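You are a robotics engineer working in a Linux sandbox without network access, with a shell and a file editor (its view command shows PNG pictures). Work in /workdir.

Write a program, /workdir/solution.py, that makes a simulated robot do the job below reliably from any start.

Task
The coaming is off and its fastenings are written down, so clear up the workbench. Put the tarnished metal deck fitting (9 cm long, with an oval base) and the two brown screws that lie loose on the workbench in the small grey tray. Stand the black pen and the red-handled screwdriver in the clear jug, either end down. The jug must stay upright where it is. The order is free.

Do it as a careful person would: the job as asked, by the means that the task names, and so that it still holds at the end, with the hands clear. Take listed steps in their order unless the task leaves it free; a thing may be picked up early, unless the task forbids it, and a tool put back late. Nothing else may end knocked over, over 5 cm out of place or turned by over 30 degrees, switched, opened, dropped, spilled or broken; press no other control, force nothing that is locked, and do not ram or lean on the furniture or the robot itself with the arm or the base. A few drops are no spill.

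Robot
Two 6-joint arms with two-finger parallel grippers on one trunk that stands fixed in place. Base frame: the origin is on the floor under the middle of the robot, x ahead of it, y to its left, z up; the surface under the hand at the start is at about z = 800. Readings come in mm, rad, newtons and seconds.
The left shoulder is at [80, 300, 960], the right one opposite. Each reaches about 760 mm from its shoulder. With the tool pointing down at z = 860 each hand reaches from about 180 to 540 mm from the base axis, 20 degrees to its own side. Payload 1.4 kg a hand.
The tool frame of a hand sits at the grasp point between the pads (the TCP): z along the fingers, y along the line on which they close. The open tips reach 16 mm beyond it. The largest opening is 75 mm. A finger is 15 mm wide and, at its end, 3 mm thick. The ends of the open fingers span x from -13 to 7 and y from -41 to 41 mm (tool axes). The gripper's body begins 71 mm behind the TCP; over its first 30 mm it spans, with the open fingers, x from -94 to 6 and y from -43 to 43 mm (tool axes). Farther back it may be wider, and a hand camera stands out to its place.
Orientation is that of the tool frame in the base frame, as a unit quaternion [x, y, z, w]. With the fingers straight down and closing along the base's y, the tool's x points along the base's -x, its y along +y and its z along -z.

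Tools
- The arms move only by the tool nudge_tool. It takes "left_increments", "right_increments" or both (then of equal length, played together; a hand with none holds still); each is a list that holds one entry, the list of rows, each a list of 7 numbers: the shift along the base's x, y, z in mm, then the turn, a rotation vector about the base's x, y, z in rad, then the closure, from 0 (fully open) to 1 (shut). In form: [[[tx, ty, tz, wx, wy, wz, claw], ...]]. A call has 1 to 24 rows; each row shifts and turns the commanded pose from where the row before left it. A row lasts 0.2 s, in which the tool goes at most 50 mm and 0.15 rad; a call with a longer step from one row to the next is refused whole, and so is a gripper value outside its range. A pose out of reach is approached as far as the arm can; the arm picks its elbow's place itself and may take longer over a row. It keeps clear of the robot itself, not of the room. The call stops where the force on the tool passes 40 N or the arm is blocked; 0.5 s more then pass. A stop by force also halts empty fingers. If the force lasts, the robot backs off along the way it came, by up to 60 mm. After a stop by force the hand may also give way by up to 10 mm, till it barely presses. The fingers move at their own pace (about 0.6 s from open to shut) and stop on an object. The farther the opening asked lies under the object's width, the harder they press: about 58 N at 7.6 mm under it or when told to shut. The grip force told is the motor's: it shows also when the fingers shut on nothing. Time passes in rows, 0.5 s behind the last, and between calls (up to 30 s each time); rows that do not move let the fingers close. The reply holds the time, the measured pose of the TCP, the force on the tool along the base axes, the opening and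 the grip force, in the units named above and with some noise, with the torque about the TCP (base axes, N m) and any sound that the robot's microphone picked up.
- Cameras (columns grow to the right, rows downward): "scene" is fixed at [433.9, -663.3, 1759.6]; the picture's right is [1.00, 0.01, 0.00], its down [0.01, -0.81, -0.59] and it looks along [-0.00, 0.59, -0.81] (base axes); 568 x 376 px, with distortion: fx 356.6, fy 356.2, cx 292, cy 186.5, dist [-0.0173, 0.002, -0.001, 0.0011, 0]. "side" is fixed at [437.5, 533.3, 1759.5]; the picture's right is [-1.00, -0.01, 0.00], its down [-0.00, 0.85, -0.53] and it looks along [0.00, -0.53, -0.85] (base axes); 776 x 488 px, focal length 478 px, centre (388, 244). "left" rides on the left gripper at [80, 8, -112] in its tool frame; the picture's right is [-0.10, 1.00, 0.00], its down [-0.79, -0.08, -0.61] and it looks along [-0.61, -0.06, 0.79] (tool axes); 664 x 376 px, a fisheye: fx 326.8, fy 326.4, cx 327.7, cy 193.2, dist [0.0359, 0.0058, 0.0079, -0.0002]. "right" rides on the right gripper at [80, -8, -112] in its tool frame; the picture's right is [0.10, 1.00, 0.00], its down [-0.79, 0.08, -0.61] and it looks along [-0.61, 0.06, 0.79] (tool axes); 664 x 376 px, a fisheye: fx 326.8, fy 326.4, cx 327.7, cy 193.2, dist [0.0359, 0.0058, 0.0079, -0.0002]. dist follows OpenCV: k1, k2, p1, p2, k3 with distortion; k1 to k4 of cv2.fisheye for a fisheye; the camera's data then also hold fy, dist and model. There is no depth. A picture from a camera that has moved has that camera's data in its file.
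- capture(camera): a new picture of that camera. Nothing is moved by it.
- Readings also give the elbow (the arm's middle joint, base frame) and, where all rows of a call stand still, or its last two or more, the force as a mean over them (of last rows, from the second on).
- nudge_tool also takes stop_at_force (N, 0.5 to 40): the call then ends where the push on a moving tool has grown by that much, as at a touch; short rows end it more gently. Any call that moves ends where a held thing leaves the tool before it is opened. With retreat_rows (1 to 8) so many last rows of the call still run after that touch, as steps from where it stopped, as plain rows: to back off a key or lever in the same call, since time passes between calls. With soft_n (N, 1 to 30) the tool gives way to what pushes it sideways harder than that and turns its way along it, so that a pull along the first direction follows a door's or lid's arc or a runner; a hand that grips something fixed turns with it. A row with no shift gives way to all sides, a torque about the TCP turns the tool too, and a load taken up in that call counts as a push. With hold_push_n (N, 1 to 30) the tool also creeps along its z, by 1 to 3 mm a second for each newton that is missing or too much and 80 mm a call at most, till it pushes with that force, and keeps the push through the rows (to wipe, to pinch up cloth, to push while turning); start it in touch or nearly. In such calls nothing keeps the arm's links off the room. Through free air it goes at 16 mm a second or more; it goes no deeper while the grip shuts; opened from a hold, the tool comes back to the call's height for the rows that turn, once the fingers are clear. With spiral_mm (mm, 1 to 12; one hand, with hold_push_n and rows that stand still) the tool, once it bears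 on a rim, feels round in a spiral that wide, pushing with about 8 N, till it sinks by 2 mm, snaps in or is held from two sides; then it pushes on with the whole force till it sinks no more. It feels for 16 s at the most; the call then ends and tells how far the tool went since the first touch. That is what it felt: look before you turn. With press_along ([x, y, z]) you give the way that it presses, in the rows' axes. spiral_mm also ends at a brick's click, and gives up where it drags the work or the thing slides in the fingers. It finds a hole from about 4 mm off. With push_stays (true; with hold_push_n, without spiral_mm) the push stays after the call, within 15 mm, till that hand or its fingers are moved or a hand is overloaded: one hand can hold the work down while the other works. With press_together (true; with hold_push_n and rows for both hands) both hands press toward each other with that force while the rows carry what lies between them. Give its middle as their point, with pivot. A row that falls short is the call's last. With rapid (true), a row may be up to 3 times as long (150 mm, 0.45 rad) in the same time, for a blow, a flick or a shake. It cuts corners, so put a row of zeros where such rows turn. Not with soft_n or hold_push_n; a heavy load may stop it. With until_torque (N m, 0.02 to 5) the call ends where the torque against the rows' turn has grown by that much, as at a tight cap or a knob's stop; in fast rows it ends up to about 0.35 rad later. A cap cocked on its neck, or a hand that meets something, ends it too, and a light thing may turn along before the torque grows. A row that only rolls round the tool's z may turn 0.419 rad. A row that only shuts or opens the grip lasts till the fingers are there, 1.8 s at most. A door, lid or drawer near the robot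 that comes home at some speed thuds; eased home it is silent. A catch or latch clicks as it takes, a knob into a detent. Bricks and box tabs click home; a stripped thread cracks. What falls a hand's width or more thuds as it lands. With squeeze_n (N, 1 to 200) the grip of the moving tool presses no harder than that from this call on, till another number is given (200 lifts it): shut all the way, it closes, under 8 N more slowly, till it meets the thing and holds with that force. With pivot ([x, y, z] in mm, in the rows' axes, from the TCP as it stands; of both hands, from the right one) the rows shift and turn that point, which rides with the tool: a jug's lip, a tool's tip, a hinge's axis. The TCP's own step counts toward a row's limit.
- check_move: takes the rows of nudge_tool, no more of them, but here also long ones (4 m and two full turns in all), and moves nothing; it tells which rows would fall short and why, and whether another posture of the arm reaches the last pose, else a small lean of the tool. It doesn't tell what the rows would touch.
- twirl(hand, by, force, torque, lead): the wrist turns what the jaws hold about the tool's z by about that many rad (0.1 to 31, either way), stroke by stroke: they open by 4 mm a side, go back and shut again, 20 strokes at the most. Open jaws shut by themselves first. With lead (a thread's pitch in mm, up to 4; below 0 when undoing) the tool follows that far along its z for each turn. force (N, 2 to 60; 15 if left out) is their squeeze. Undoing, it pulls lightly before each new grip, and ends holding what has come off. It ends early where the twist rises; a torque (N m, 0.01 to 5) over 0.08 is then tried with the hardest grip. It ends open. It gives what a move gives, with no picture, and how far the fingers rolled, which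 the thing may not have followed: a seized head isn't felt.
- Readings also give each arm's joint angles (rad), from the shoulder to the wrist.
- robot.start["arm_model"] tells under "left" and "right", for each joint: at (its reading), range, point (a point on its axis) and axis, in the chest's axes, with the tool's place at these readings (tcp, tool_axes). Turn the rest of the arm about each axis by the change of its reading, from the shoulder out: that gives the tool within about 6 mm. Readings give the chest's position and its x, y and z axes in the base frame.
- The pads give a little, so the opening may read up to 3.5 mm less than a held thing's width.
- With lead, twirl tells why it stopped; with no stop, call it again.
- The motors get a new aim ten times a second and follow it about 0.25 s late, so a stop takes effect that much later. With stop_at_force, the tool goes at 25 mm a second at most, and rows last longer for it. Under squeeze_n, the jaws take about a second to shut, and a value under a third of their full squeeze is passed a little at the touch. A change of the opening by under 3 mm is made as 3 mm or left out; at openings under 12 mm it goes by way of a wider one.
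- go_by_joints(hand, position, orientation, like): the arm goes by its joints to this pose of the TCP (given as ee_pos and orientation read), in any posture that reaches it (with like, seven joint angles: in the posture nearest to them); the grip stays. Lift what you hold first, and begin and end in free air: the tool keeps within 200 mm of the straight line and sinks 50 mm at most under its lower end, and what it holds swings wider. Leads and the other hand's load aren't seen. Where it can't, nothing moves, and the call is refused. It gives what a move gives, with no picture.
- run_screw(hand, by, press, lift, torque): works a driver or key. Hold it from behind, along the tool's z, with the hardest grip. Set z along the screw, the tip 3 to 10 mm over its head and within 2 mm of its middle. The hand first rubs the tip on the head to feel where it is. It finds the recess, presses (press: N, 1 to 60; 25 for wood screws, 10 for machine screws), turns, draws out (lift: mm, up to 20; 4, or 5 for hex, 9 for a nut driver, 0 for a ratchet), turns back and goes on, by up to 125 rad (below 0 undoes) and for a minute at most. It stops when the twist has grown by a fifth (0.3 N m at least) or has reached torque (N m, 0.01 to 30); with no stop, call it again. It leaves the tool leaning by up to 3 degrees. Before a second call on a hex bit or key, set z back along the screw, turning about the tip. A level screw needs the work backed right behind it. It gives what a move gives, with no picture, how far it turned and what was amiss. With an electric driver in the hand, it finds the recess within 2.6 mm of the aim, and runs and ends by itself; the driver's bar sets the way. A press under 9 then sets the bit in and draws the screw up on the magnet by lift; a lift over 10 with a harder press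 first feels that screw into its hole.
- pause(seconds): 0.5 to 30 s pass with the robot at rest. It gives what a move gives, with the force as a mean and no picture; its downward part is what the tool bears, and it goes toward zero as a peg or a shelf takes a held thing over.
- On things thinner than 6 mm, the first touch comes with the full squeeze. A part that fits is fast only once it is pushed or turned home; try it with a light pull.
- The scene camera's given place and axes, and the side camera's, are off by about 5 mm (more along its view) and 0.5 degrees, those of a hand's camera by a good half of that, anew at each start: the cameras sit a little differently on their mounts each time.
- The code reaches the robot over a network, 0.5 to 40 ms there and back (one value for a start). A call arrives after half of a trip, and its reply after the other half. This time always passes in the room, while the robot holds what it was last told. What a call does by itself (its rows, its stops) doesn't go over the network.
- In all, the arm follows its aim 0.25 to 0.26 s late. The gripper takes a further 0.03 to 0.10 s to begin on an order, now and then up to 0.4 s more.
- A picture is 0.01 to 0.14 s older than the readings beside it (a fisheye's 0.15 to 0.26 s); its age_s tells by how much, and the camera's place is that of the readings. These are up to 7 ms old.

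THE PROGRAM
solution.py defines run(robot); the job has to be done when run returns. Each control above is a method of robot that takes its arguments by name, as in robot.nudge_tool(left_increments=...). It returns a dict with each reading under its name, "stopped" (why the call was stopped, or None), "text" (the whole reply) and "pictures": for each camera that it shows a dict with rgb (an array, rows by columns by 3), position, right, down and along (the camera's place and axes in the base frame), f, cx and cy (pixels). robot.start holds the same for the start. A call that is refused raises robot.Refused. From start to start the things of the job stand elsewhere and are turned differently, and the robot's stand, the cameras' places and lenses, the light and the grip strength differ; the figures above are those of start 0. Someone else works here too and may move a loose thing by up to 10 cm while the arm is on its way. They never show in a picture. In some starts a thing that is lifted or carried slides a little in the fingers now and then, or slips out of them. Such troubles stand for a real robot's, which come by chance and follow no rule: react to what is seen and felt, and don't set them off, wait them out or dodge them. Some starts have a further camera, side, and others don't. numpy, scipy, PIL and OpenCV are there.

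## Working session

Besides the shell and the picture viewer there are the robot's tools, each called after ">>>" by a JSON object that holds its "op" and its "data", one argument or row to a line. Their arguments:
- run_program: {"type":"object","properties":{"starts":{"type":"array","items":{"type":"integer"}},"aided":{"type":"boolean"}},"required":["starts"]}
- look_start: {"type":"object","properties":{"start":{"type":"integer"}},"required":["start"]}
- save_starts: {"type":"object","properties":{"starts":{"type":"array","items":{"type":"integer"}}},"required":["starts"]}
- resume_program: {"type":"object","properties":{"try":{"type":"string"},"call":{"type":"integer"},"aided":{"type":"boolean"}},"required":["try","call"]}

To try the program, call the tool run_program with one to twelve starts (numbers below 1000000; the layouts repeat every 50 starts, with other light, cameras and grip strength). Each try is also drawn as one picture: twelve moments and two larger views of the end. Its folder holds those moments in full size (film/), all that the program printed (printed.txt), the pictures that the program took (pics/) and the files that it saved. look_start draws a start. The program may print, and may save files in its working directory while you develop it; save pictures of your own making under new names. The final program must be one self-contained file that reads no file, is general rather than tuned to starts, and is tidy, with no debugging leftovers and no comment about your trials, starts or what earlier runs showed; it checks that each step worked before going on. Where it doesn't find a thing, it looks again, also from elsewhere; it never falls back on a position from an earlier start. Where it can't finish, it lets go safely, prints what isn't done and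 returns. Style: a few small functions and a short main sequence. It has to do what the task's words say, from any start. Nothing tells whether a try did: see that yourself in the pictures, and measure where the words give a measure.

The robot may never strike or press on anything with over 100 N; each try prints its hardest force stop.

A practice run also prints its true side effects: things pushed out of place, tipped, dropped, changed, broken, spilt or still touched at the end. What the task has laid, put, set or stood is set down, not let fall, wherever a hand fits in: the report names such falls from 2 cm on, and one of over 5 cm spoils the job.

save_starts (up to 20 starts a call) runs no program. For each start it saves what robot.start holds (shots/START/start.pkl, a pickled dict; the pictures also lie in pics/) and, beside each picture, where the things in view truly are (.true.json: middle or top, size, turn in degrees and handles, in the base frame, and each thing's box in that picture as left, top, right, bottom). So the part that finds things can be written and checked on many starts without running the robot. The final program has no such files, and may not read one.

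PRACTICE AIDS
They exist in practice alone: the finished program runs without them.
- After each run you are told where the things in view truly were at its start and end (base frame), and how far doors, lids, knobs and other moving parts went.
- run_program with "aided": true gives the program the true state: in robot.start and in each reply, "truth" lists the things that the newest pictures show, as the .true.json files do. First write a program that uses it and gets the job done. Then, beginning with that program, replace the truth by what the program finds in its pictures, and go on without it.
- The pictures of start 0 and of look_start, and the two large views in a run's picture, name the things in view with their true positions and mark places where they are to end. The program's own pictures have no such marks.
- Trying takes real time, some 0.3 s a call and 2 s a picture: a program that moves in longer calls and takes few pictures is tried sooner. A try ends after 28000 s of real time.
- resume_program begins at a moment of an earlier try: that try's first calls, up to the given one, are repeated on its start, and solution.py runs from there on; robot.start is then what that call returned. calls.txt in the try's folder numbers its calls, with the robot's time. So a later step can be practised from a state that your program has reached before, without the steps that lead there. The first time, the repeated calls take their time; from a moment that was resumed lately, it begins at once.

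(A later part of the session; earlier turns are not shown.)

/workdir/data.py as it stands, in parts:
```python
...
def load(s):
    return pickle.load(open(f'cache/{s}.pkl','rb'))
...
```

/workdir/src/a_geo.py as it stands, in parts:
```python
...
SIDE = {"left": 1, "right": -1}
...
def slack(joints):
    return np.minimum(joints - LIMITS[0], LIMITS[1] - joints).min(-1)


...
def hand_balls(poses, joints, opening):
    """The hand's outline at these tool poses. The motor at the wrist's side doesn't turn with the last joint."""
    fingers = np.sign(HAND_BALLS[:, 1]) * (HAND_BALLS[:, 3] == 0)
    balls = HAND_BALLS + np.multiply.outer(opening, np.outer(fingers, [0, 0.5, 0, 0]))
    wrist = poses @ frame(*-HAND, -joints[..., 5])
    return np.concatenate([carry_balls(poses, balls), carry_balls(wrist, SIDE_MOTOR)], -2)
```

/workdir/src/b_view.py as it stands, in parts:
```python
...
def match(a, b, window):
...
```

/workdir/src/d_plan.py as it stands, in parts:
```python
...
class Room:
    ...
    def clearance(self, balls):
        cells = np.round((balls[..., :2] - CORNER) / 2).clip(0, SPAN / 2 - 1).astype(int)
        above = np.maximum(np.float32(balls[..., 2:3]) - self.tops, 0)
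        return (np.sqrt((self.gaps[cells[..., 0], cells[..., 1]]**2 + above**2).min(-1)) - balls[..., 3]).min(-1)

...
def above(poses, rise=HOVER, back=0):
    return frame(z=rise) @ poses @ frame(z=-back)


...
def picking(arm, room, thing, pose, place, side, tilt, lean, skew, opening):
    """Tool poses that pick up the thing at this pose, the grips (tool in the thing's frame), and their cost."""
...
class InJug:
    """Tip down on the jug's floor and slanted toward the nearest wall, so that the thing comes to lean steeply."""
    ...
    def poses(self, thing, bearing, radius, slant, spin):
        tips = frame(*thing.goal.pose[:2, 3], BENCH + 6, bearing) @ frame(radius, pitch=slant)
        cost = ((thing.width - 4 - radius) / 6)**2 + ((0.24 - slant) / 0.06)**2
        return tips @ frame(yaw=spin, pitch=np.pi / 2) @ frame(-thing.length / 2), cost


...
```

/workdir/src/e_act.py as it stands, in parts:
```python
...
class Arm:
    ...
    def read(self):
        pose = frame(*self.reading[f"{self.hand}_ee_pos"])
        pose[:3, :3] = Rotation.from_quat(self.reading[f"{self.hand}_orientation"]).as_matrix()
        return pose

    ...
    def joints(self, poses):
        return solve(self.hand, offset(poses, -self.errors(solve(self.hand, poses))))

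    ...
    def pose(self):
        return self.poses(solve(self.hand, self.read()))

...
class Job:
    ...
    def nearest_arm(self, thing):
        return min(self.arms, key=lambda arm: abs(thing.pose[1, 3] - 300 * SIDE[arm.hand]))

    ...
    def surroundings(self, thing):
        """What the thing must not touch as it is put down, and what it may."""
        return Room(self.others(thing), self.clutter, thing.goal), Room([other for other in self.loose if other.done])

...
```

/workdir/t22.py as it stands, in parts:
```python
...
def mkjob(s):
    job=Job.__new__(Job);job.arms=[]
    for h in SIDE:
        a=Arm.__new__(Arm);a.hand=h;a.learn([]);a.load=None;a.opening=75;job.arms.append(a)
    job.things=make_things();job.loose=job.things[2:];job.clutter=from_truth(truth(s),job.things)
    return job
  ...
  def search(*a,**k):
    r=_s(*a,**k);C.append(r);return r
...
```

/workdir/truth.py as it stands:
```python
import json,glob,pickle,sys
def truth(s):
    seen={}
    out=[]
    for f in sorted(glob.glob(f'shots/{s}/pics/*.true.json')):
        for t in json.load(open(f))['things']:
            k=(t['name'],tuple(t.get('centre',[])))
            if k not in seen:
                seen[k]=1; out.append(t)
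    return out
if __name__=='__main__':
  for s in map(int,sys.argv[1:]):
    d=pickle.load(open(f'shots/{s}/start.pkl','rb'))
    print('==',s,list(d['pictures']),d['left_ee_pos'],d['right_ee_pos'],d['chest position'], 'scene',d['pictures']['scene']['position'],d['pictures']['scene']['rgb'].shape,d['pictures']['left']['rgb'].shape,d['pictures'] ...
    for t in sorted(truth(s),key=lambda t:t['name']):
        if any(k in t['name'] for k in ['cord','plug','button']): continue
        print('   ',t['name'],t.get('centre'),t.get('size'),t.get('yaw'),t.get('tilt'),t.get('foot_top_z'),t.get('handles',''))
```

```bash
cd /workdir; awk '$1>244 && $1<264' runs/023_start32/moves.txt; awk '$1>236 && $1<264' runs/023_start32/events.txt | cut -c1-170; echo; awk '$1>264 && $1<284' runs/023_start36/moves.txt;  awk '$1>256 && $1<284' runs/023_start36/events.txt | cut -c1-170; ls runs/023_start32 runs/023_start32/film | head -40
```

```text
244.3 nudge_tool [('right_increments', 19)] ('r', [538.0, -259.0, 974.0], [4.0, 1.0, 3.0], 12.7)
245.3 pause []
250.3 nudge_tool [('right_increments', 9)] ('r', [574.0, -173.0, 1123.0], [-5.0, -2.0, -3.0], 12.7)
253.3 nudge_tool [('right_increments', 12)] ('r', [625.0, -150.0, 980.0], [-0.0, -1.0, 1.0], 12.7)
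254.2 nudge_tool [('right_increments', 2)] ('r', [624.0, -150.0, 952.0], [-1.0, -1.0, 3.0], 12.7)
255.8 nudge_tool [('right_increments', 5)] ('r', [624.0, -149.0, 938.0], [-1.0, -1.0, 2.0], 12.7)
257.3 nudge_tool [('right_increments', 5)] ('r', [625.0, -150.0, 930.0], [-0.0, 1.0, 3.0], 12.7)
258.8 nudge_tool [('right_increments', 5)] ('r', [627.0, -149.0, 929.0], [-1.0, -1.0, 4.0], 12.7)
260.2 nudge_tool [('right_increments', 3)] ('r', [627.0, -149.0, 920.0], [-0.0, -1.0, 2.0], 26.7)
262.5 nudge_tool [('right_increments', 9)] ('r', [576.0, -170.0, 1017.0], [-4.0, 1.0, -4.0], 26.7)
 236.3   grip 0 -> w 12.7 f 56
 238.1   rose w 12.7 z 880
 238.1 plan_put InJug (626,-156,929|h12 t56 l-0) 0.4 clear 16
 245.3    MOVED black pen [ 511. -279.  926.] by 208
 245.3   held v21 pen w 12.7 true centre in planned frame [-3. -4. -1.]
 245.3 find jug v21 0.52 (606,-160|-11) off(1,-1,0) z872 reg 0.5deg 2.2mm
 245.3   sag 0 score [-1.5, -1.5]
 245.3 plan_put InJug (625,-152,929|h24 t56 l0) 0.4 clear 16
 250.3    MOVED black pen [ 575. -174. 1062.] by 183
 250.3   hover est-plan 1 true foot over rim 51.0 true-est [-0.  1.  1.]
 258.8   touch high -3.1 miss [3.2 0.6] [ 0.6 -1.7 -0.3] Fz 3.7 w 12.7
 258.8    MOVED black pen [ 628. -150.  869.] by 176
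 258.8   landed pen true-est [-2.  1.  2.] z 869.0 tilt 79
 260.2   grip 27 -> w 26.7 f 0
 262.5   rose w 26.7 z 1014
 262.5    MOVED measuring jug [ 600. -175.  872.] by 10
 262.5    MOVED black pen [ 624. -148.  868.] by 5
 262.5   after [('ck pen', 74, 868.0)]
 262.5 plan_pick screwdriver right (338,-194,816|h35 t1 l-0) open 65 OnBench [17.0, 16.2]

264.4 nudge_tool [('right_increments', 18)] ('r', [406.0, -5.0, 979.0], [-6.0, -4.0, -2.0], 12.6)
265.4 pause []
270.0 nudge_tool [('right_increments', 10)] ('r', [506.0, -12.0, 1120.0], [-0.0, -1.0, -2.0], 12.6)
272.8 nudge_tool [('right_increments', 11)] ('r', [541.0, 26.0, 995.0], [-1.0, -1.0, 4.0], 12.6)
274.0 nudge_tool [('right_increments', 3)] ('r', [541.0, 27.0, 964.0], [-5.0, -4.0, 0.0], 12.6)
275.5 nudge_tool [('right_increments', 5)] ('r', [541.0, 28.0, 952.0], [-1.0, -0.0, 2.0], 12.6)
277.1 nudge_tool [('right_increments', 5)] ('r', [543.0, 29.0, 945.0], [-1.0, -0.0, 2.0], 12.6)
278.6 nudge_tool [('right_increments', 5)] ('r', [544.0, 30.0, 945.0], [-1.0, -2.0, 4.0], 12.6)
280.0 nudge_tool [('right_increments', 3)] ('r', [543.0, 30.0, 938.0], [1.0, 0.0, 3.0], 26.5)
282.4 nudge_tool [('right_increments', 9)] ('r', [502.0, -15.0, 1024.0], [2.0, 1.0, -3.0], 26.5)
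 256.7   grip 0 -> w 12.6 f 56
 258.7   rose w 12.6 z 880
 258.7 plan_put InJug (535,23,928|h77 t63 l-0) 2.7 clear 11
 258.7   route free 15 (15,45)
 265.4    MOVED black pen [375. -37. 931.] by 281
 265.4   held v22 pen w 12.6 true centre in planned frame [-1.  3. -3.]
 265.4 find jug v22 0.85 (530,0|-11) off(1,0,-0) z872 reg 0.7deg 1.3mm
 265.4   sag 0 score [-1.7, -1.7]
 265.4 plan_put InJug (547,21,928|h51 t63 l0) 2.7 clear 11
 270.0    MOVED black pen [ 510.  -16. 1043.] by 177
 270.0   hover est-plan -17 true foot over rim 32.0 true-est [-0.  3.  0.]
 278.6   touch high -2.1 miss [4.1 3.7] [ 0.8 -1.3 -0.2] Fz 4.4 w 12.6
 278.6    MOVED black pen [553.  23. 868.] by 184
 278.6   landed pen true-est [ 2. -0.  0.] z 868.0 tilt 76
 280.0   grip 27 -> w 26.5 f 0
 282.4   rose w 26.5 z 1005
 282.4    MOVED measuring jug [538.  -8. 872.] by 11
 282.4    MOVED black pen [547.  16. 868.] by 9
 282.4   after [('ck pen', 75, 868.0)]
 282.4 plan_pick screwdriver right (412,-187,816|h67 t1 l-0) open 66 OnBench [1236.7, 3494.8, 20.5, 16.2]
runs/023_start32:
calls.txt
events.txt
film
film.png
log.pkl
moves.txt
pics
printed.txt
solution.py

runs/023_start32/film:
00_0s.png
01_23s.png
02_46s.png
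03_96s.png
04_117s.png
05_149s.png
06_177s.png
07_210s.png
08_259s.png
09_299s.png
10_343s.png
11_386s.png
```

```bash
cd /workdir; python3 ev.py 023_start3{0,1,2,3,4,5,6,7,8,9} | cut -c1-140 | grep -v "TEXT" | head -150
```

```text
== 023_start30
 141.7 plan_put InTray (537,233,820|h20 t34 l-9) 6.3 clear 17
 150.9   touch high 2.6 miss [ 7.8 -0.9] [-0.2 -1.8  0.1] Fz 4.0 w 3.7
 320.2 TROUBLE put the screwdriver has slipped out
 431.5    MOVED measuring jug [ 641. -153.  872.] by 5
 469.3 end cpu 160
== 023_start31
  89.5 TROUBLE pick the screw isn't in the fingers
 167.6 plan_put InTray (444,236,820|h86 t21 l-16) 6.2 clear 14
 177.4   touch high 4.8 miss [ 7.9 -1.1] [-0.1 -1.7  0.3] Fz 3.1 w 3.4
 215.7   held v21 fitting w 27.3 true centre in planned frame [11. -0. 18.]
 215.7 plan_put InTray (388,238,824|h27 t31 l-4) 8.2 clear 8
 224.8   touch high 3.5 miss [ 7.8 -0.3] [-0.3 -1.9  0.5] Fz 2.5 w 27.3
 413.1 find tray v27 0.54 (413,242|9) off(-1,-1,2) z816 
 413.1 end cpu 127
== 023_start32
 104.0 plan_put InTray (574,252,820|h2 t31 l-9) 2.9 clear 17
 113.9   touch high 1.2 miss [6.9 0.6] [-0.2 -1.7  0.2] Fz 4.5 w 3.4
 113.9    MOVED screw tray [550. 257. 816.] by 5
 117.0    MOVED screw tray [551. 262. 816.] by 5
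 149.3 plan_put InTray (581,277,820|h-68 t14 l23) 4.3 clear 14
 160.3   touch high 1.0 miss [ 7.  -0.4] [-0.5 -2.3  0. ] Fz 3.4 w 3.7
 190.5   LAG [ -9.   4. -42.] [ 2.  4. -0.]
 262.5    MOVED measuring jug [ 600. -175.  872.] by 10
 384.9 end cpu 123
== 023_start33
 161.0    MOVED screw tray [476. 261. 816.] by 4
 186.6   LAG [ -5.   2. -34.] [0. 3. 0.]
 382.9 end cpu 128
== 023_start34
 139.2 plan_put InTray (478,271,820|h60 t25 l1) 6.6 clear 17
 147.4   touch high 7.6 miss [1.9 0.8] [ 0.5 -0.3  0.3] Fz 5.8 w 3.7
 177.8   LAG [ -5.  -4. -42.] [-2.  3. -1.]
 182.6 plan_put InTray (460,238,824|h73 t36 l-6) 9.5 clear 9
 192.1   touch high 7.3 miss [ 5.1 -1.2] [ 0.  -1.3 -0.1] Fz 1.8 w 27.2
 226.9 TROUBLE pick the pen isn't in the fingers
 341.7 TROUBLE pick the screwdriver isn't in the fingers
 373.8 plan_put InJug (607,-109,928|h-12 t61 l0) 12.5 clear 8
 388.1   touch high -1.8 miss [5.6 2.7] [ 0.7 -1.5  0.4] Fz 2.4 w 25.2
 391.8    MOVED measuring jug [ 593. -104.  872.] by 4
 431.2 end cpu 132
== 023_start35
 120.8 find screw v16 0.78 (400,47|166) off(-6,2,1) z805 reg 0.4deg 0.7mm
 143.4 plan_put InTray (440,334,819|h-14 t8 l-2) 6.0 clear 18
 151.7   touch high 7.4 miss [0.9 0. ] [ 0.3 -0.4  0. ] Fz 6.2 w 3.6
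 297.1    MOVED measuring jug [595. -57. 872.] by 7
 363.7   held v25 screwdriver w 25.5 true centre in planned frame [ 9.  5. -1.]
 363.7 plan_put InJug (605,-61,928|h-15 t61 l0) 11.0 clear 8
 377.1   touch high 7.0 miss [4.9 1.6] [ 0.4 -1.2 -0.3] Fz 2.5 w 25.1
 419.7 end cpu 128
== 023_start36
 161.5    MOVED screw tray [415. 283. 816.] by 6
 204.2   held v19 fitting w 11.6 true centre in planned frame [ 2.  7. -3.]
 204.2 plan_put InTray (424,282,825|h-23 t-7 l7) 7.7 clear 8
 212.1   touch high 25.4 miss [-4. -1.] [0.5 1.  0. ] Fz 3.0 w 11.2
 217.9   held v20 fitting w 11.2 true centre in planned frame [ 3.  7. -3.]
 217.9 plan_put InTray (423,282,825|h-21 t-6 l8) 7.7 clear 8
 225.3   touch high 24.6 miss [-0.9  0.6] [ 0.1  0.3 -0.2] Fz 3.4 w 11.2
 258.7   route free 15 (15,45)
 282.4    MOVED measuring jug [538.  -8. 872.] by 11
 416.6 end cpu 135
== 023_start37
  45.3 find screw v2 0.59 (356,73|146) off(-7,1,-1) z805 
  79.7 find screw v14 0.67 (356,75|146) off(-7,3,-1) z805 reg 0.3deg 1.9mm
  97.4   route free 12 (12,50)
 261.6 find pen v21 1.36 (300,-357|77) off(-6,-1,-1) z806 reg 0.2deg 1.2mm
 435.3 end cpu 137
== 023_start38
 184.3   LAG [ -9.   6. -44.] [2. 4. 1.]
 190.0 plan_put InTray (516,225,822|h-46 t31 l-9) 7.2 clear 8
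 199.9   touch high 6.6 miss [ 5.9 -0.5] [-0.2 -1.5  0.1] Fz 3.1 w 30.1
 382.0 find tray v25 0.57 (518,229|100) off(-3,-1,-1) z816 
 382.0 end cpu 123
== 023_start39
 111.0    MOVED screw tray [502. 247. 816.] by 6
 308.3   LAG [ -3.  -4. -34.] [-2.  3.  0.]
 308.3    MOVED measuring jug [594.  -4. 872.] by 4
 433.7 end cpu 135
```

```bash
cd /workdir; cat > t60.py <<'E'
import re,glob,ast,numpy as np
for d in sorted(glob.glob('runs/02[23]_start*')):
    L=[l for l in open(d+'/moves.txt') if 'nudge' in l]
    rows=[]
    for l in L:
        m=re.match(r"([\d.]+) nudge_tool \[\('(\w+)_increments', (\d+)\)\] (.*)",l)
        t,h,n,r=m.groups(); r=ast.literal_eval(r); rows.append((float(t),h,int(n),np.array(r[1]),r[2],r[3]))
    out=[]
    for a,b,c in zip(rows,rows[1:],rows[2:]):
        if a[2]==5 and b[2]==3 and b[5]>a[5]+8 and a[3][2]>900:
            sh=np.array([60,300 if a[1]=='left' else -300])
            out.append('r%.0f d%s'%(np.linalg.norm(a[3][:2]-sh),(b[3]-a[3]).astype(int).tolist()))
    print(d[5:],out)
E
python3 t60.py
```

```text
022_start1 ['r490 d[0, 0, 0]', 'r482 d[0, 0, -3]']
022_start2 ['r526 d[1, -1, 1]', 'r525 d[0, 1, 1]']
022_start24 ['r595 d[0, 0, -3]', 'r588 d[0, 0, -1]']
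022_start25 ['r457 d[0, 2, 1]', 'r556 d[0, 0, 1]', 'r542 d[0, 1, 0]']
022_start26 ['r556 d[0, 0, -4]', 'r550 d[1, 0, -1]']
022_start27 ['r581 d[0, 0, -1]', 'r582 d[-1, 0, -5]']
022_start28 ['r462 d[0, 1, -1]', 'r459 d[0, 0, -1]']
022_start29 ['r629 d[0, 0, -3]', 'r628 d[1, 0, -2]']
023_start30 ['r615 d[-1, -1, -9]', 'r618 d[0, 0, -2]']
023_start31 ['r403 d[-2, -1, -8]', 'r399 d[-2, 0, -3]']
023_start32 ['r587 d[0, 0, -9]', 'r577 d[1, 0, 0]']
023_start33 ['r563 d[-2, -1, -9]', 'r560 d[0, 0, -1]']
023_start34 ['r588 d[0, 0, -8]', 'r587 d[0, 0, -2]']
023_start35 ['r597 d[-1, 0, -6]', 'r598 d[0, -1, -1]']
023_start36 ['r586 d[-1, 0, -7]', 'r582 d[0, 1, 0]']
023_start37 ['r483 d[0, -1, 1]', 'r475 d[0, 0, 0]']
023_start38 ['r558 d[0, 0, 1]', 'r550 d[0, 0, -3]']
023_start39 ['r624 d[-2, -1, -10]', 'r624 d[1, 0, -1]']
```

View /workdir/runs/023_start32/film/08_259s.png

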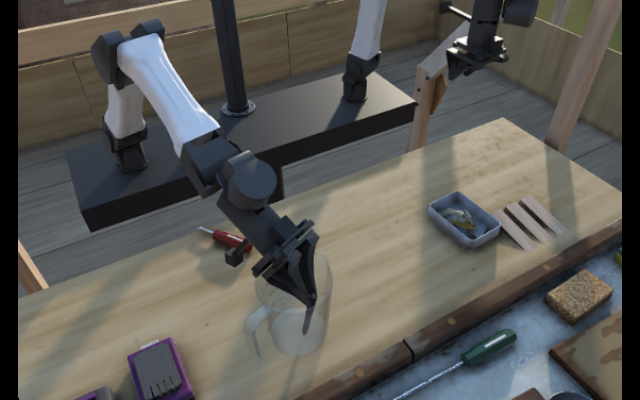

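```bash
cd /workdir; for s in 30 32 34 39; do echo == $s; grep -E "find jug|InJug|MOVED (black|red|meas)|landed (pen|screwd)|after" runs/023_start$s/events.txt | grep -v plan_pick | tail -22 | cut -c1-120; done; ls runs/023_start30/pics | tail -30
```

```text
== 30
 276.0 find jug v22 0.77 (630,-154|-11) off(1,-4,-0) z872 reg 0.4deg 1.7mm
 276.0 plan_put InJug (649,-145,930|h24 t56 l-0) 0.5 clear 16
 280.8    MOVED black pen [ 597. -163. 1056.] by 208
 289.6    MOVED black pen [ 653. -145.  869.] by 189
 289.6   landed pen true-est [ 0. -0. -1.] z 869.0 tilt 83
 293.0    MOVED black pen [ 658. -141.  868.] by 6
 293.0   after [('ck pen', 77, 868.0)]
 327.4    MOVED red screwdriver [ 380. -386.  813.] by 54
 357.6 find jug v24 0.57 (629,-152|-11) off(-0,-1,-0) z872 
 407.2 plan_put InJug (654,-146,929|h14 t60 l0) 12.4 clear 10
 413.6    MOVED red screwdriver [477. -74. 917.] by 295
 413.6 find jug v37 0.67 (629,-154|-11) off(-0,-3,-0) z872 reg 0.4deg 1.5mm
 413.6 plan_put InJug (654,-162,930|h-15 t61 l0) 12.0 clear 8
 419.2    MOVED red screwdriver [ 594. -144. 1051.] by 191
 427.8    MOVED red screwdriver [ 659. -155.  870.] by 193
 427.8    MOVED black pen [ 625. -133.  860.] by 32
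 427.8   landed screwdriver true-est [ 1.  4. -4.] z 870.0 tilt 93
 431.5    MOVED red screwdriver [ 656. -163.  869.] by 9
 431.5    MOVED measuring jug [ 641. -153.  872.] by 5
 431.5    MOVED black pen [ 625. -143.  850.] by 14
 431.5   after [('driver', 90, 869.0), ('ck pen', 128, 850.0)]
 469.3 find jug v38 0.54 (625,-154|-11) off(-0,-2,-0) z872 
== 32
 245.3    MOVED black pen [ 511. -279.  926.] by 208
 245.3 find jug v21 0.52 (606,-160|-11) off(1,-1,0) z872 reg 0.5deg 2.2mm
 245.3 plan_put InJug (625,-152,929|h24 t56 l0) 0.4 clear 16
 250.3    MOVED black pen [ 575. -174. 1062.] by 183
 258.8    MOVED black pen [ 628. -150.  869.] by 176
 258.8   landed pen true-est [-2.  1.  2.] z 869.0 tilt 79
 262.5    MOVED measuring jug [ 600. -175.  872.] by 10
 262.5    MOVED black pen [ 624. -148.  868.] by 5
 262.5   after [('ck pen', 74, 868.0)]
 298.8    MOVED red screwdriver [ 416. -248.  813.] by 95
 298.8   landed screwdriver true-est [-1.  5.  1.] z 813.0 tilt 0
 301.9   after [('ck pen', 74, 868.0)]
 321.7 plan_put InJug (628,-171,932|h-25 t61 l-0) 12.2 clear 10
 328.4    MOVED red screwdriver [529. -15. 927.] by 283
 328.4 find jug v24 0.67 (599,-163|-11) off(5,-3,0) z872 reg 0.4deg 1.6mm
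 328.4 plan_put InJug (621,-175,932|h-26 t61 l0) 11.8 clear 10
 334.0    MOVED red screwdriver [ 566. -143. 1057.] by 186
 342.7    MOVED red screwdriver [ 625. -169.  870.] by 190
 342.7   landed screwdriver true-est [-1.  2. -0.] z 870.0 tilt 86
 346.6    MOVED red screwdriver [ 595. -162.  854.] by 35
 346.6   after [('driver', 131, 854.0), ('ck pen', 77, 868.0)]
 384.9 find jug v25 0.56 (595,-164|-11) off(1,-3,0) z872 
== 34
 300.3    MOVED black pen [ 487. -229.  923.] by 126
 300.3 find jug v23 0.75 (582,-100|-11) off(3,0,-0) z872 reg 0.1deg 1.4mm
 300.3 plan_put InJug (602,-92,930|h21 t55 l0) 0.4 clear 16
 304.9    MOVED black pen [ 550. -117. 1067.] by 193
 313.4    MOVED black pen [607. -93. 869.] by 189
 313.4   landed pen true-est [-0. -2.  0.] z 869.0 tilt 80
 317.0    MOVED black pen [611. -91. 868.] by 5
 317.0   after [('ck pen', 75, 868.0)]
 346.4    MOVED red screwdriver [ 372. -113.  813.] by 14
 367.1 plan_put InJug (608,-106,928|h-12 t60 l0) 12.8 clear 8
 373.8    MOVED red screwdriver [ 464. -215.  929.] by 180
 373.8 find jug v27 0.67 (581,-102|-11) off(3,-1,-0) z872 reg 0.1deg 0.9mm
 373.8 plan_put InJug (607,-109,928|h-12 t61 l0) 12.5 clear 8
 379.6    MOVED red screwdriver [ 550. -100. 1056.] by 192
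 388.1    MOVED red screwdriver [ 610. -103.  870.] by 193
 388.1    MOVED black pen [615. -84. 869.] by 8
 388.1   landed screwdriver true-est [-1.  1. -0.] z 870.0 tilt 85
 391.8    MOVED red screwdriver [ 610. -112.  869.] by 9
 391.8    MOVED measuring jug [ 593. -104.  872.] by 4
 391.8    MOVED black pen [574. -97. 848.] by 39
 391.8   after [('driver', 82, 869.0), ('ck pen', 117, 848.0)]
 431.2 find jug v28 0.53 (577,-101|-11) off(-0,2,-0) z872 
== 39
 291.8 plan_put InJug (597,10,930|h30 t57 l-0) 0.6 clear 15
 295.8    MOVED black pen [ 544.  -14. 1054.] by 197
 304.6    MOVED black pen [601.  11. 869.] by 184
 304.6   landed pen true-est [-1. -1. -4.] z 869.0 tilt 81
 308.3    MOVED measuring jug [594.  -4. 872.] by 4
 308.3    MOVED black pen [603.  16. 867.] by 6
 308.3   after [('ck pen', 76, 867.0)]
 342.8    MOVED red screwdriver [ 357. -145.  813.] by 172
 342.8   landed screwdriver true-est [ 1. -1.  1.] z 813.0 tilt 0
 345.9   after [('ck pen', 76, 867.0)]
 368.9 plan_put InJug (598,16,930|h41 t60 l0) 12.9 clear 10
 376.7    MOVED red screwdriver [402.  15. 900.] by 188
 376.7 find jug v25 0.72 (577,-5|-11) off(-1,-2,-0) z872 reg 0.3deg 0.7mm
 376.7 plan_put InJug (601,-2,930|h8 t60 l0) 12.8 clear 10
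 382.7    MOVED red screwdriver [ 532.   -9. 1046.] by 197
 391.1    MOVED red screwdriver [602.   0. 870.] by 190
 391.1    MOVED black pen [608.  20. 868.] by 6
 391.1   landed screwdriver true-est [-2. -2. -5.] z 870.0 tilt 84
 394.8    MOVED red screwdriver [605.  -5. 869.] by 6
 394.8    MOVED black pen [575.   2. 849.] by 34
 394.8   after [('driver', 76, 869.0), ('ck pen', 69, 849.0)]
 433.7 find jug v26 0.58 (575,-7|-11) off(-3,-3,-0) z872 
258_scene.json
258_scene.png
264_scene.json
264_scene.png
267_scene.json
267_scene.png
271_left.json
271_left.png
274_left.json
274_left.png
277_left.json
277_left.png
280_left.json
280_left.png
283_left.json
283_left.png
287_right.json
287_right.png
290_right.json
290_right.png
293_right.json
293_right.png
296_right.json
296_right.png
299_right.json
299_right.png
300_scene.json
300_scene.png
301_side.json
301_side.png
```

```bash
cd /workdir; cat t36.py; cat dev.py; cat devtruth.py
```

```text
exec(open('t22.py').read().split("if __name__")[0])
for s in (0,4,5,9,11,17,20,21,29,30):
    job=mkjob(s);out=[]
    for th in job.loose[3:]:
        sur=job.surroundings(th)
        for arm in job.arms:
            if arm is not job.nearest_arm(th.goal) and abs(th.goal.pose[1,3])>150: continue
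            g=picking(arm,sur[0],th,th.pose,12-th.length/2,1,-.42,0,0,50)[1]
            f=partial(putting,arm,*sur,th,g,InJug());v,c=search(lambda *v:f(*v)[1],InJug.bounds);P=f(*v)[0]
            out.append('%s %4.0f r%.0f s%.2f sp%4.0f t%s cl%.0f sl%.2f'%(arm.hand[0],c,v[1],v[2],np.degrees(v[3]),tf(P).split(' t')[1][:-1],sur[0].clearance(hand_balls(P,arm.joints(P),th.width+10)),min(slack(arm.joints(P)),slack(arm.joints(above(P,158,62))))))
    print(s,th.goal.pose[:2,3].round(),round(np.degrees(heading(th.goal.pose))),' | '.join(out))
import sys,time,pickle,glob,os
for _f in ('src/a_geo.py','src/b_view.py','src/c_find.py','src/d_plan.py','devtruth.py'):
    if os.path.exists(_f): exec(compile(open(_f).read(),_f,'exec'))
from mont import mont
np.set_printoptions(suppress=True,precision=2,linewidth=200)
def read_pose(r,h):
    T=np.eye(4);T[:3,3]=r[h+'_ee_pos'];T[:3,:3]=Rotation.from_quat(r[h+'_orientation']).as_matrix();return T
def view_of(l,error=np.zeros(6)):
    h=l['cam']
    return View(l['pic'],h,solve(h,read_pose(l['read'],h)),l['read'][h+'_gripper_width'],error) if h in SIDE else View(l['pic'],error=error)
def light_view(pic,hand,joints,opening,error):
    v=View.__new__(View);fm=View.find_marks;View.find_marks=lambda s:None
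    try: v.__init__(pic,hand,joints,opening,error)
    finally: View.find_marks=fm
    return v
def load2(s):
    D,T=pickle.load(open(f'cache2/{s}.pkl','rb'));return [light_view(*d) for d in D],T
def starts2(): return sorted(int(os.path.basename(f)[:-4]) for f in glob.glob('cache2/*.pkl'))
def load_run(d):
    V,T,F=pickle.load(open(f'runs/{d}/log.pkl','rb'))[:3]
    return V,T,F
def draw_thing(im,view,kind,pose,col=(0,255,0),s=1):
    L,W={'tray':(130,90),'jug':(120,120),'screw':(37,10),'fitting':(86,35),'pen':(132,12),'screwdriver':(133,26)}[kind]
    b=outline(Thing(kind,L,W,0))
    if kind in('tray','jug'): pts=b[::6,:3]
    else: pts=np.array([(-L/2,-W/2,0),(L/2,-W/2,0),(L/2,W/2,0),(-L/2,W/2,0),(L/2+6,0,0)])
    for p in view.project(carry(pose,pts)): cv2.circle(im,tuple(int(x) for x in (p+.5)*s),1,col,-1)
# dev helpers: things and clutter from the truth list (exec after src files)
def make_things():
    tray, jug = Thing("tray", 130, 90, 0), Thing("jug", 120, 120, 0)
    return [tray, jug, Thing("screw", 37, 10, 4, tray), Thing("screw", 37, 10, 4, tray), Thing("fitting", 86, 35, 3, tray),
            Thing("pen", 132, 12, 5.5, jug), Thing("screwdriver", 133, 26, 13, jug)]
NAMES={'tray':'screw tray','jug':'measuring jug','screw':'old bronze screw','fitting':'fairlead','pen':'black pen','screwdriver':'red screwdriver'}
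def true_pose(thing,t):
    yaw=np.radians(t['yaw']);P=frame(*t['centre'][:2],BENCH+thing.level,yaw)
    if thing.kind=='jug': P=P@frame(-20)
    if thing.kind=='pen': P=P@frame(yaw=np.pi)
    return P
def from_truth(T,things):
    used=set()
    for th in things:
        for i,t in enumerate(T):
            if t['name']==NAMES[th.kind] and i not in used: used.add(i);th.pose=true_pose(th,t);break
    clutter=np.zeros((450,780),np.uint8)
    for t in T:
        if t['name'] in ('battery pack','battery charger','wooden wedge'):
            l,w,_=t['size'];P=carry(frame(*t['centre'],np.radians(t['yaw'])),np.array([[l,w,0],[l,-w,0],[-l,-w,0],[-l,w,0]])/2)[:,:2]
            cv2.fillConvexPoly(clutter,np.round((P-CORNER)/2).astype(np.int32)[:,::-1],1)
            if t['name']=='battery pack': x=t['centre'][0];clutter[int((x+140-120)/2):]=1;clutter[:int((x-290-120)/2)]=1
    return clutter>0
```

```bash
cd /workdir; cat t22.py; export OMP_NUM_THREADS=1 OPENBLAS_NUM_THREADS=1; time python3 t36.py
```

```text
# offline planner check on true layouts (no hand errors)
from dev import *
from truth import truth
exec(open('src/e_act.py').read())
def mkjob(s):
    job=Job.__new__(Job);job.arms=[]
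    for h in SIDE:
        a=Arm.__new__(Arm);a.hand=h;a.learn([]);a.load=None;a.opening=75;job.arms.append(a)
    job.things=make_things();job.loose=job.things[2:];job.clutter=from_truth(truth(s),job.things)
    return job
def tf(T): return '(%.0f,%.0f,%.0f|h%.0f t%.0f l%.0f)' % (*T[:3, 3], np.degrees(np.arctan2(-T[0, 1], T[1, 1])), np.degrees(np.arctan2(-T[2, 0], -T[2, 2])), np.degrees(np.arcsin(T[2, 1])))
if __name__=='__main__':
  kinds=sys.argv[1].split(',');_s=search;C=[]
  def search(*a,**k):
    r=_s(*a,**k);C.append(r);return r
  for s in (map(int,sys.argv[2:]) if sys.argv[2:] else range(40)):
    job=mkjob(s)
    for th in job.loose:
        if th.kind not in kinds: continue
        C.clear();arms=list({job.nearest_arm(th),job.nearest_arm(th.goal)})
        try: c,arm,pose,grip,op,spot=job.plan_pick(th,arms);txt=f'{arm.hand[0]} {tf(pose)} {type(spot).__name__} sl {slack(arm.joints(pose)):.2f} {slack(arm.joints(frame(z=70)@pose)):.2f} cl {job.room().clearance(hand_balls(pose,arm.joints(pose),op)):.0f}'
        except Trouble: txt='FAIL'
        print(s,th.kind,th.pose[:2,3].round(),round(np.degrees(heading(th.pose))),txt,[round(c[1]) for c in C],flush=True)
0 [611. -23.] 96 l    8 r6 s0.11 sp 181 t60 l0 cl10 sl0.24 | r    4 r8 s0.15 sp 182 t58 l0 cl14 sl0.25 | l   16 r10 s0.10 sp 180 t60 l-0 cl11 sl0.12 | r    9 r15 s0.11 sp 177 t60 l-0 cl10 sl0.28
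4 [625. -50.] 0 l   22 r-4 s0.10 sp 212 t61 l3 cl3 sl0.15 | r    4 r9 s0.14 sp 180 t58 l0 cl14 sl0.24 | l   45 r-6 s0.10 sp 150 t61 l-3 cl4 sl0.05 | r    9 r14 s0.10 sp 179 t60 l-0 cl12 sl0.33
5 [575.   0.] 0 l    1 r7 s0.18 sp 181 t55 l0 cl17 sl0.28 | r    1 r7 s0.18 sp 180 t55 l-0 cl17 sl0.28 | l    9 r13 s0.13 sp 181 t59 l0 cl10 sl0.36 | r    9 r13 s0.12 sp 177 t59 l-0 cl10 sl0.45
9 [581.   3.] -98 l    1 r7 s0.18 sp 180 t56 l0 cl16 sl0.28 | r    2 r7 s0.17 sp 179 t56 l-0 cl16 sl0.27 | l    9 r12 s0.13 sp 181 t58 l0 cl10 sl0.37 | r    9 r12 s0.12 sp 180 t59 l0 cl12 sl0.32
11 [610.  20.] 80 l    4 r8 s0.15 sp 180 t58 l0 cl14 sl0.25 | r    7 r7 s0.11 sp 180 t60 l-0 cl11 sl0.23 | l    9 r16 s0.11 sp 180 t60 l0 cl10 sl0.28 | r   14 r12 s0.10 sp 181 t60 l0 cl11 sl0.13
17 [575. -50.] 0 l    5 r7 s0.13 sp 181 t58 l0 cl13 sl0.26 | r    0 r6 s0.22 sp 177 t54 l-1 cl16 sl0.33 | l    9 r13 s0.10 sp 181 t60 l0 cl12 sl0.28 | r    9 r13 s0.13 sp 179 t59 l-0 cl10 sl0.59
20 [629.  -0.] 106 l    9 r6 s0.10 sp 181 t60 l0 cl10 sl0.24 | r    9 r6 s0.10 sp 180 t60 l-0 cl10 sl0.23 | l   20 r7 s0.10 sp 180 t60 l-0 cl10 sl0.10 | r   20 r8 s0.10 sp 179 t60 l-0 cl10 sl0.09
21 [630. -74.] 81 l 1074 r6 s0.10 sp 115 t64 l-5 cl2 sl0.20 | r    3 r7 s0.15 sp 180 t57 l-0 cl14 sl0.27 | l 1086 r6 s0.10 sp 246 t64 l5 cl2 sl0.08 | r    9 r14 s0.12 sp 179 t59 l-0 cl10 sl0.29
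29 [ 650. -182.] 98 r    2 r7 s0.17 sp 179 t56 l-0 cl16 sl0.26 | r    8 r12 s0.14 sp 179 t58 l-0 cl10 sl0.29
30 [ 625. -150.] 0 l 2916 r-9 s0.10 sp 151 t61 l-3 cl4 sl-0.48 | r    1 r5 s0.20 sp 179 t54 l-0 cl17 sl0.30 | l 3099 r-9 s0.10 sp 147 t61 l-3 cl3 sl-0.53 | r    9 r14 s0.12 sp 180 t59 l-0 cl10 sl0.32
real	0m17.090s
user	0m16.568s
sys	0m0.391s
```

```bash
cd /workdir; cat > t61.py <<'E'
exec(open('t22.py').read().split("if __name__")[0])
for s in (0,4,5,11,17,20,21,29,30,32,34,39):
    job=mkjob(s);out=[]
    th=job.loose[3];sur=job.surroundings(th);arm=job.nearest_arm(th.goal)
    g=picking(arm,sur[0],th,th.pose,12-th.length/2,1,-.42,0,0,50)[1]
    ahead=np.arctan2(*(th.goal.pose[:2,3]-[60,300*SIDE[arm.hand]])[::-1])
    for off in (0,.7,1.0,1.3,1.6):
        f=partial(putting,arm,*sur,th,g,InJug());v,c=search(lambda *v:f(*v)[1],[(ahead+off,ahead+off)]+InJug.bounds[1:3]+[(1.2,5)]);P=f(*v)[0]
        out.append('%3.0f r%.0f s%.2f sp%3.0f cl%2.0f sl%.2f'%(c,v[1],v[2],np.degrees(v[3]),sur[0].clearance(hand_balls(P,arm.joints(P),th.width+10)),min(slack(arm.joints(P)),slack(arm.joints(above(P,158,62))))))
    print(s,th.goal.pose[:2,3].round(),' | '.join(out))
E
export OMP_NUM_THREADS=1 OPENBLAS_NUM_THREADS=1; time python3 t61.py
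```

```text
0 [611. -23.]   4 r7 s0.15 sp182 cl14 sl0.26 |   8 r9 s0.15 sp157 cl 7 sl0.23 |  11 r7 s0.17 sp145 cl 3 sl0.26 |  19 r-3 s0.10 sp141 cl 3 sl0.21 | 1067 r7 s0.20 sp101 cl 2 sl0.85
4 [625. -50.]   4 r7 s0.14 sp180 cl13 sl0.26 |   8 r8 s0.14 sp159 cl 8 sl0.23 |  12 r7 s0.17 sp145 cl 3 sl0.26 |  22 r-2 s0.15 sp140 cl 3 sl0.08 | 1069 r0 s0.18 sp 89 cl 2 sl0.91
5 [575.   0.]   1 r7 s0.18 sp180 cl16 sl0.28 |   4 r7 s0.17 sp162 cl10 sl0.27 |   9 r7 s0.19 sp150 cl 4 sl0.27 |  12 r5 s0.16 sp142 cl 3 sl0.28 | 1016 r11 s0.14 sp126 cl 3 sl0.49
11 [610.  20.]   4 r7 s0.15 sp180 cl14 sl0.26 |   8 r9 s0.16 sp157 cl 7 sl0.23 |  11 r7 s0.17 sp145 cl 3 sl0.26 |  17 r6 s0.13 sp141 cl 3 sl0.12 | 1029 r-5 s0.11 sp128 cl 3 sl0.10
17 [575. -50.]   1 r6 s0.21 sp181 cl16 sl0.37 |   2 r7 s0.20 sp165 cl12 sl0.30 |   6 r7 s0.21 sp155 cl 6 sl0.28 |  10 r10 s0.20 sp147 cl 4 sl0.23 | 1023 r-4 s0.10 sp134 cl 3 sl0.28
20 [629.  -0.]   9 r7 s0.10 sp180 cl10 sl0.24 |  14 r5 s0.11 sp150 cl 4 sl0.27 |  15 r2 s0.12 sp142 cl 3 sl0.24 | 1067 r7 s0.22 sp123 cl 2 sl0.30 | 1068 r5 s0.19 sp111 cl 2 sl0.53
21 [630. -74.]   3 r6 s0.15 sp180 cl14 sl0.27 |   7 r9 s0.15 sp158 cl 7 sl0.27 |  11 r8 s0.18 sp145 cl 3 sl0.27 |  17 r8 s0.11 sp142 cl 3 sl0.18 | 1067 r7 s0.25 sp126 cl 2 sl0.30
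29 [ 650. -182.]   2 r7 s0.17 sp180 cl16 sl0.27 |   5 r9 s0.18 sp159 cl 9 sl0.26 |  10 r7 s0.19 sp149 cl 4 sl0.23 |  17 r0 s0.10 sp143 cl 3 sl0.26 | 1067 r6 s0.22 sp103 cl 2 sl0.92
30 [ 625. -150.]   1 r5 s0.20 sp178 cl18 sl0.31 |   3 r8 s0.21 sp159 cl10 sl0.27 |   7 r6 s0.18 sp155 cl 6 sl0.25 |  12 r5 s0.15 sp145 cl 4 sl0.26 | 1020 r-2 s0.12 sp132 cl 3 sl0.29
32 [ 603. -155.]   1 r5 s0.21 sp181 cl17 sl0.48 |   1 r7 s0.20 sp169 cl14 sl0.25 |   4 r10 s0.19 sp159 cl 9 sl0.26 |  10 r8 s0.22 sp147 cl 3 sl0.28 |  20 r-0 s0.10 sp138 cl 3 sl0.14
34 [ 575. -100.]   1 r6 s0.21 sp180 cl16 sl0.54 |   1 r7 s0.20 sp172 cl15 sl0.27 |   4 r8 s0.23 sp158 cl 8 sl0.29 |   9 r8 s0.22 sp149 cl 4 sl0.28 | 1016 r1 s0.16 sp135 cl 3 sl0.45
39 [575.   0.]   1 r7 s0.18 sp180 cl17 sl0.28 |   4 r7 s0.17 sp162 cl10 sl0.27 |   9 r7 s0.19 sp150 cl 4 sl0.27 |  12 r4 s0.17 sp141 cl 3 sl0.29 | 1021 r-1 s0.10 sp130 cl 3 sl0.29
real	0m26.388s
user	0m26.208s
sys	0m0.164s
```

```bash
cd /workdir; cat > t62.py <<'E'
import pickle,glob,numpy as np
for d in sorted(glob.glob('runs/02[123]_start*')):
    V,T,F=pickle.load(open(d+'/log.pkl','rb'))[:3]
    out=[]
    for nm in ('black pen','red screwdriver','measuring jug'):
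        for t,tr,h in T[::-1]:
            c=[x for x in tr or [] if x['name']==nm]
            if c: out.append({k:v for k,v in c[0].items() if k in('centre','yaw','tilt','foot_top_z')});break
    print(d[5:],*[' '.join(str(v) for v in o.values())+' |' for o in out])
print(c)
E
python3 t62.py; grep -h "landed screwdriver.*z 8[5-9]" runs/02[123]_start*/events.txt | awk '{print $NF}' | tr '\n' ' '; echo;  grep -h "landed pen.*z 8[5-9]" runs/02[123]_start*/events.txt | awk '{print $NF}' | tr '\n' ' '
```

```text
021_start16 [604.0, -96.0, 847.0] 180.0 62 [797.0, 897.0] | [608.0, -113.0, 855.0] -10.0 131 [795.0, 914.0] | [623.0, -103.0, 872.0] -8.0 0 [800.0, 945.0] |
021_start17 [577.0, -47.0, 849.0] -163.0 112 [797.0, 900.0] | [595.0, -20.0, 870.0] -106.0 84 [803.0, 938.0] | [597.0, -53.0, 872.0] 0.0 0 [800.0, 945.0] |
021_start68 [568.0, -35.0, 869.0] 34.0 82 [803.0, 936.0] | [541.0, -21.0, 870.0] -115.0 80 [801.0, 938.0] | [545.0, -50.0, 872.0] 0.0 0 [800.0, 945.0] |
021_start69 [477.0, -60.0, 869.0] 67.0 80 [803.0, 935.0] | [491.0, -100.0, 870.0] 143.0 98 [801.0, 938.0] | [462.0, -79.0, 872.0] 78.0 0 [800.0, 945.0] |
021_start72 [529.0, -32.0, 853.0] 179.0 115 [799.0, 907.0] | [529.0, -53.0, 852.0] -3.0 84 [794.0, 909.0] | [545.0, -51.0, 872.0] -1.0 0 [800.0, 945.0] |
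021_start73 [571.0, -96.0, 848.0] -176.0 118 [799.0, 898.0] | [601.0, -109.0, 869.0] 171.0 77 [801.0, 937.0] | [590.0, -102.0, 872.0] -2.0 0 [800.0, 945.0] |
022_start1 [496.0, -106.0, 863.0] -15.0 68 [800.0, 926.0] | [471.0, -98.0, 854.0] 59.0 114 [793.0, 916.0] | [490.0, -101.0, 872.0] 3.0 0 [800.0, 945.0] |
022_start2 [565.0, -132.0, 868.0] 40.0 73 [803.0, 932.0] | [572.0, -167.0, 870.0] 128.0 83 [802.0, 938.0] | [526.0, -148.0, 872.0] 170.0 0 [800.0, 945.0] |
022_start24 [598.0, -37.0, 865.0] 10.0 72 [801.0, 929.0] | [596.0, -58.0, 868.0] 178.0 76 [801.0, 936.0] | [556.0, -57.0, 872.0] -161.0 0 [800.0, 945.0] |
022_start25 [498.0, 24.0, 867.0] 77.0 72 [803.0, 931.0] | [515.0, -17.0, 870.0] 146.0 82 [802.0, 938.0] | [501.0, -4.0, 872.0] -1.0 0 [800.0, 945.0] |
022_start26 [541.0, -76.0, 846.0] 82.0 60 [797.0, 896.0] | [560.0, -80.0, 857.0] -85.0 126 [794.0, 919.0] | [541.0, -95.0, 872.0] -97.0 0 [800.0, 945.0] |
022_start27 [557.0, -10.0, 867.0] -20.0 71 [802.0, 931.0] | [543.0, 30.0, 870.0] -96.0 81 [802.0, 938.0] | [545.0, 0.0, 872.0] 0.0 0 [800.0, 945.0] |
022_start28 [455.0, -109.0, 851.0] 23.0 44 [800.0, 901.0] | [459.0, -83.0, 869.0] -104.0 77 [801.0, 937.0] | [441.0, -103.0, 872.0] 150.0 0 [800.0, 945.0] |
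022_start29 [694.0, -172.0, 868.0] 85.0 94 [802.0, 933.0] | [674.0, -173.0, 870.0] -172.0 87 [803.0, 938.0] | [649.0, -163.0, 872.0] 96.0 0 [800.0, 945.0] |
023_start30 [625.0, -143.0, 850.0] 175.0 128 [798.0, 902.0] | [656.0, -163.0, 869.0] 127.0 90 [802.0, 937.0] | [641.0, -153.0, 872.0] -2.0 0 [800.0, 945.0] |
023_start31 [439.0, -152.0, 867.0] 6.0 73 [802.0, 932.0] | [422.0, -125.0, 870.0] -105.0 83 [802.0, 938.0] | [413.0, -143.0, 872.0] 74.0 0 [800.0, 945.0] |
023_start32 [624.0, -145.0, 868.0] 7.0 77 [802.0, 934.0] | [595.0, -162.0, 854.0] 4.0 131 [795.0, 913.0] | [599.0, -176.0, 872.0] -70.0 0 [800.0, 945.0] |
023_start33 [547.0, -6.0, 868.0] 26.0 74 [802.0, 933.0] | [518.0, 15.0, 868.0] -68.0 77 [799.0, 937.0] | [518.0, -32.0, 872.0] -85.0 0 [800.0, 945.0] |
023_start34 [574.0, -97.0, 848.0] -176.0 117 [799.0, 898.0] | [610.0, -112.0, 869.0] 124.0 82 [801.0, 938.0] | [593.0, -104.0, 872.0] -3.0 0 [800.0, 945.0] |
023_start35 [606.0, -36.0, 868.0] 46.0 74 [802.0, 933.0] | [614.0, -61.0, 870.0] 164.0 82 [802.0, 938.0] | [595.0, -57.0, 872.0] -5.0 0 [800.0, 945.0] |
023_start36 [547.0, 16.0, 868.0] 54.0 75 [803.0, 933.0] | [536.0, -39.0, 870.0] 77.0 83 [801.0, 938.0] | [538.0, -8.0, 872.0] -2.0 0 [800.0, 945.0] |
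023_start37 [463.0, -22.0, 868.0] 36.0 74 [803.0, 933.0] | [469.0, -49.0, 870.0] 152.0 82 [802.0, 938.0] | [452.0, -39.0, 872.0] 9.0 0 [800.0, 945.0] |
023_start38 [552.0, -29.0, 867.0] 52.0 74 [802.0, 933.0] | [556.0, -60.0, 869.0] 163.0 78 [801.0, 937.0] | [543.0, -50.0, 872.0] 0.0 0 [800.0, 945.0] |
023_start39 [575.0, 2.0, 849.0] -175.0 69 [799.0, 898.0] | [605.0, -5.0, 869.0] 178.0 76 [800.0, 937.0] | [594.0, -5.0, 872.0] -3.0 0 [800.0, 945.0] |
[{'name': 'measuring jug', 'centre': [594.0, -5.0, 872.0], 'size': [173.0, 120.0, 145.0], 'yaw': -3.0, 'tilt': 0, 'foot_top_z': [800.0, 945.0], 'handles': [[674.0, -9.0, 880.0]]}]
90 84 85 92 92 85 92 88 82 84 84 84 80 86 93 85 86 83 85 87 87 87 82 84 
98 87 85 85 87 87 80 79 80 79 79 77 66 79 83 78 79 79 80 79 76 80 80 81 
```

```bash
cd /workdir; python3 - <<'E'
s=open('src/d_plan.py').read()
s=s.replace("((thing.width - 4 - radius) / 6)**2 + ((0.24 - slant) / 0.06)**2","((9 - radius) / 5)**2 + ((0.24 - slant) / 0.06)**2")
open('src/d_plan.py','w').write(s)
E
sed -e 's/job.loose\[3\]/job.loose[4]/; s/(0,.7,1.0,1.3,1.6)/(0,.35,.55,.75,-.55)/' t61.py > t63.py; export OMP_NUM_THREADS=1 OPENBLAS_NUM_THREADS=1; time python3 t63.py
```

```text
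0 [611. -23.]   5 r9 s0.13 sp180 cl12 sl0.26 |   7 r8 s0.12 sp170 cl10 sl0.27 |   9 r9 s0.12 sp166 cl 7 sl0.24 |  12 r8 s0.15 sp151 cl 3 sl0.26 |   9 r10 s0.12 sp196 cl 8 sl0.23
4 [625. -50.]   5 r7 s0.13 sp180 cl12 sl0.25 |   7 r9 s0.13 sp168 cl10 sl0.26 |   9 r10 s0.13 sp162 cl 7 sl0.24 |  12 r8 s0.15 sp147 cl 3 sl0.32 |  10 r8 s0.13 sp195 cl 7 sl0.21
5 [575.   0.]   4 r5 s0.17 sp182 cl12 sl0.31 |   4 r5 s0.16 sp177 cl12 sl0.25 |   6 r7 s0.15 sp170 cl10 sl0.26 |   8 r7 s0.16 sp161 cl 6 sl0.26 |   6 r6 s0.15 sp190 cl10 sl0.27
11 [610.  20.]   5 r7 s0.13 sp180 cl13 sl0.24 |   7 r8 s0.13 sp170 cl10 sl0.27 |   9 r7 s0.12 sp166 cl 8 sl0.25 |  12 r7 s0.14 sp154 cl 4 sl0.26 |   9 r8 s0.12 sp194 cl 7 sl0.24
17 [575. -50.]   4 r5 s0.17 sp179 cl12 sl0.53 |   4 r5 s0.17 sp180 cl12 sl0.37 |   4 r5 s0.16 sp174 cl12 sl0.32 |   6 r7 s0.17 sp166 cl 8 sl0.29 |   4 r5 s0.17 sp185 cl12 sl0.30
20 [629.  -0.]  13 r5 s0.10 sp179 cl10 sl0.14 |  15 r6 s0.10 sp162 cl 6 sl0.18 |  16 r6 s0.10 sp157 cl 4 sl0.19 |  16 r4 s0.10 sp145 cl 3 sl0.30 |  15 r5 s0.10 sp204 cl 5 sl0.21
21 [630. -74.]   5 r8 s0.14 sp180 cl13 sl0.24 |   6 r9 s0.13 sp170 cl10 sl0.27 |   9 r7 s0.13 sp166 cl 8 sl0.26 |  11 r8 s0.14 sp155 cl 4 sl0.26 |   8 r10 s0.13 sp196 cl 8 sl0.24
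29 [ 650. -182.]   4 r6 s0.16 sp178 cl13 sl0.29 |   5 r8 s0.14 sp177 cl12 sl0.24 |   6 r7 s0.15 sp168 cl 9 sl0.25 |   9 r8 s0.15 sp161 cl 6 sl0.23 |   7 r7 s0.14 sp192 cl 9 sl0.26
30 [ 625. -150.]   4 r5 s0.16 sp179 cl13 sl0.44 |   4 r6 s0.16 sp181 cl12 sl0.29 |   5 r4 s0.17 sp170 cl11 sl0.29 |   7 r7 s0.16 sp164 cl 8 sl0.26 |   5 r7 s0.15 sp187 cl11 sl0.26
32 [ 603. -155.]   4 r5 s0.16 sp180 cl13 sl0.63 |   4 r5 s0.16 sp179 cl13 sl0.50 |   3 r5 s0.16 sp179 cl13 sl0.30 |   5 r6 s0.16 sp170 cl10 sl0.28 |   4 r4 s0.17 sp182 cl13 sl0.30
34 [ 575. -100.]   4 r3 s0.17 sp179 cl13 sl0.67 |   4 r4 s0.17 sp178 cl13 sl0.58 |   4 r4 s0.17 sp180 cl13 sl0.32 |   5 r6 s0.17 sp172 cl10 sl0.28 |   4 r5 s0.16 sp179 cl12 sl0.33
39 [575.   0.]   4 r5 s0.17 sp182 cl12 sl0.30 |   4 r6 s0.15 sp176 cl12 sl0.28 |   6 r8 s0.14 sp170 cl10 sl0.27 |   8 r8 s0.15 sp161 cl 7 sl0.26 |   6 r7 s0.14 sp190 cl10 sl0.28
real	0m26.363s
user	0m24.521s
sys	0m0.197s
```

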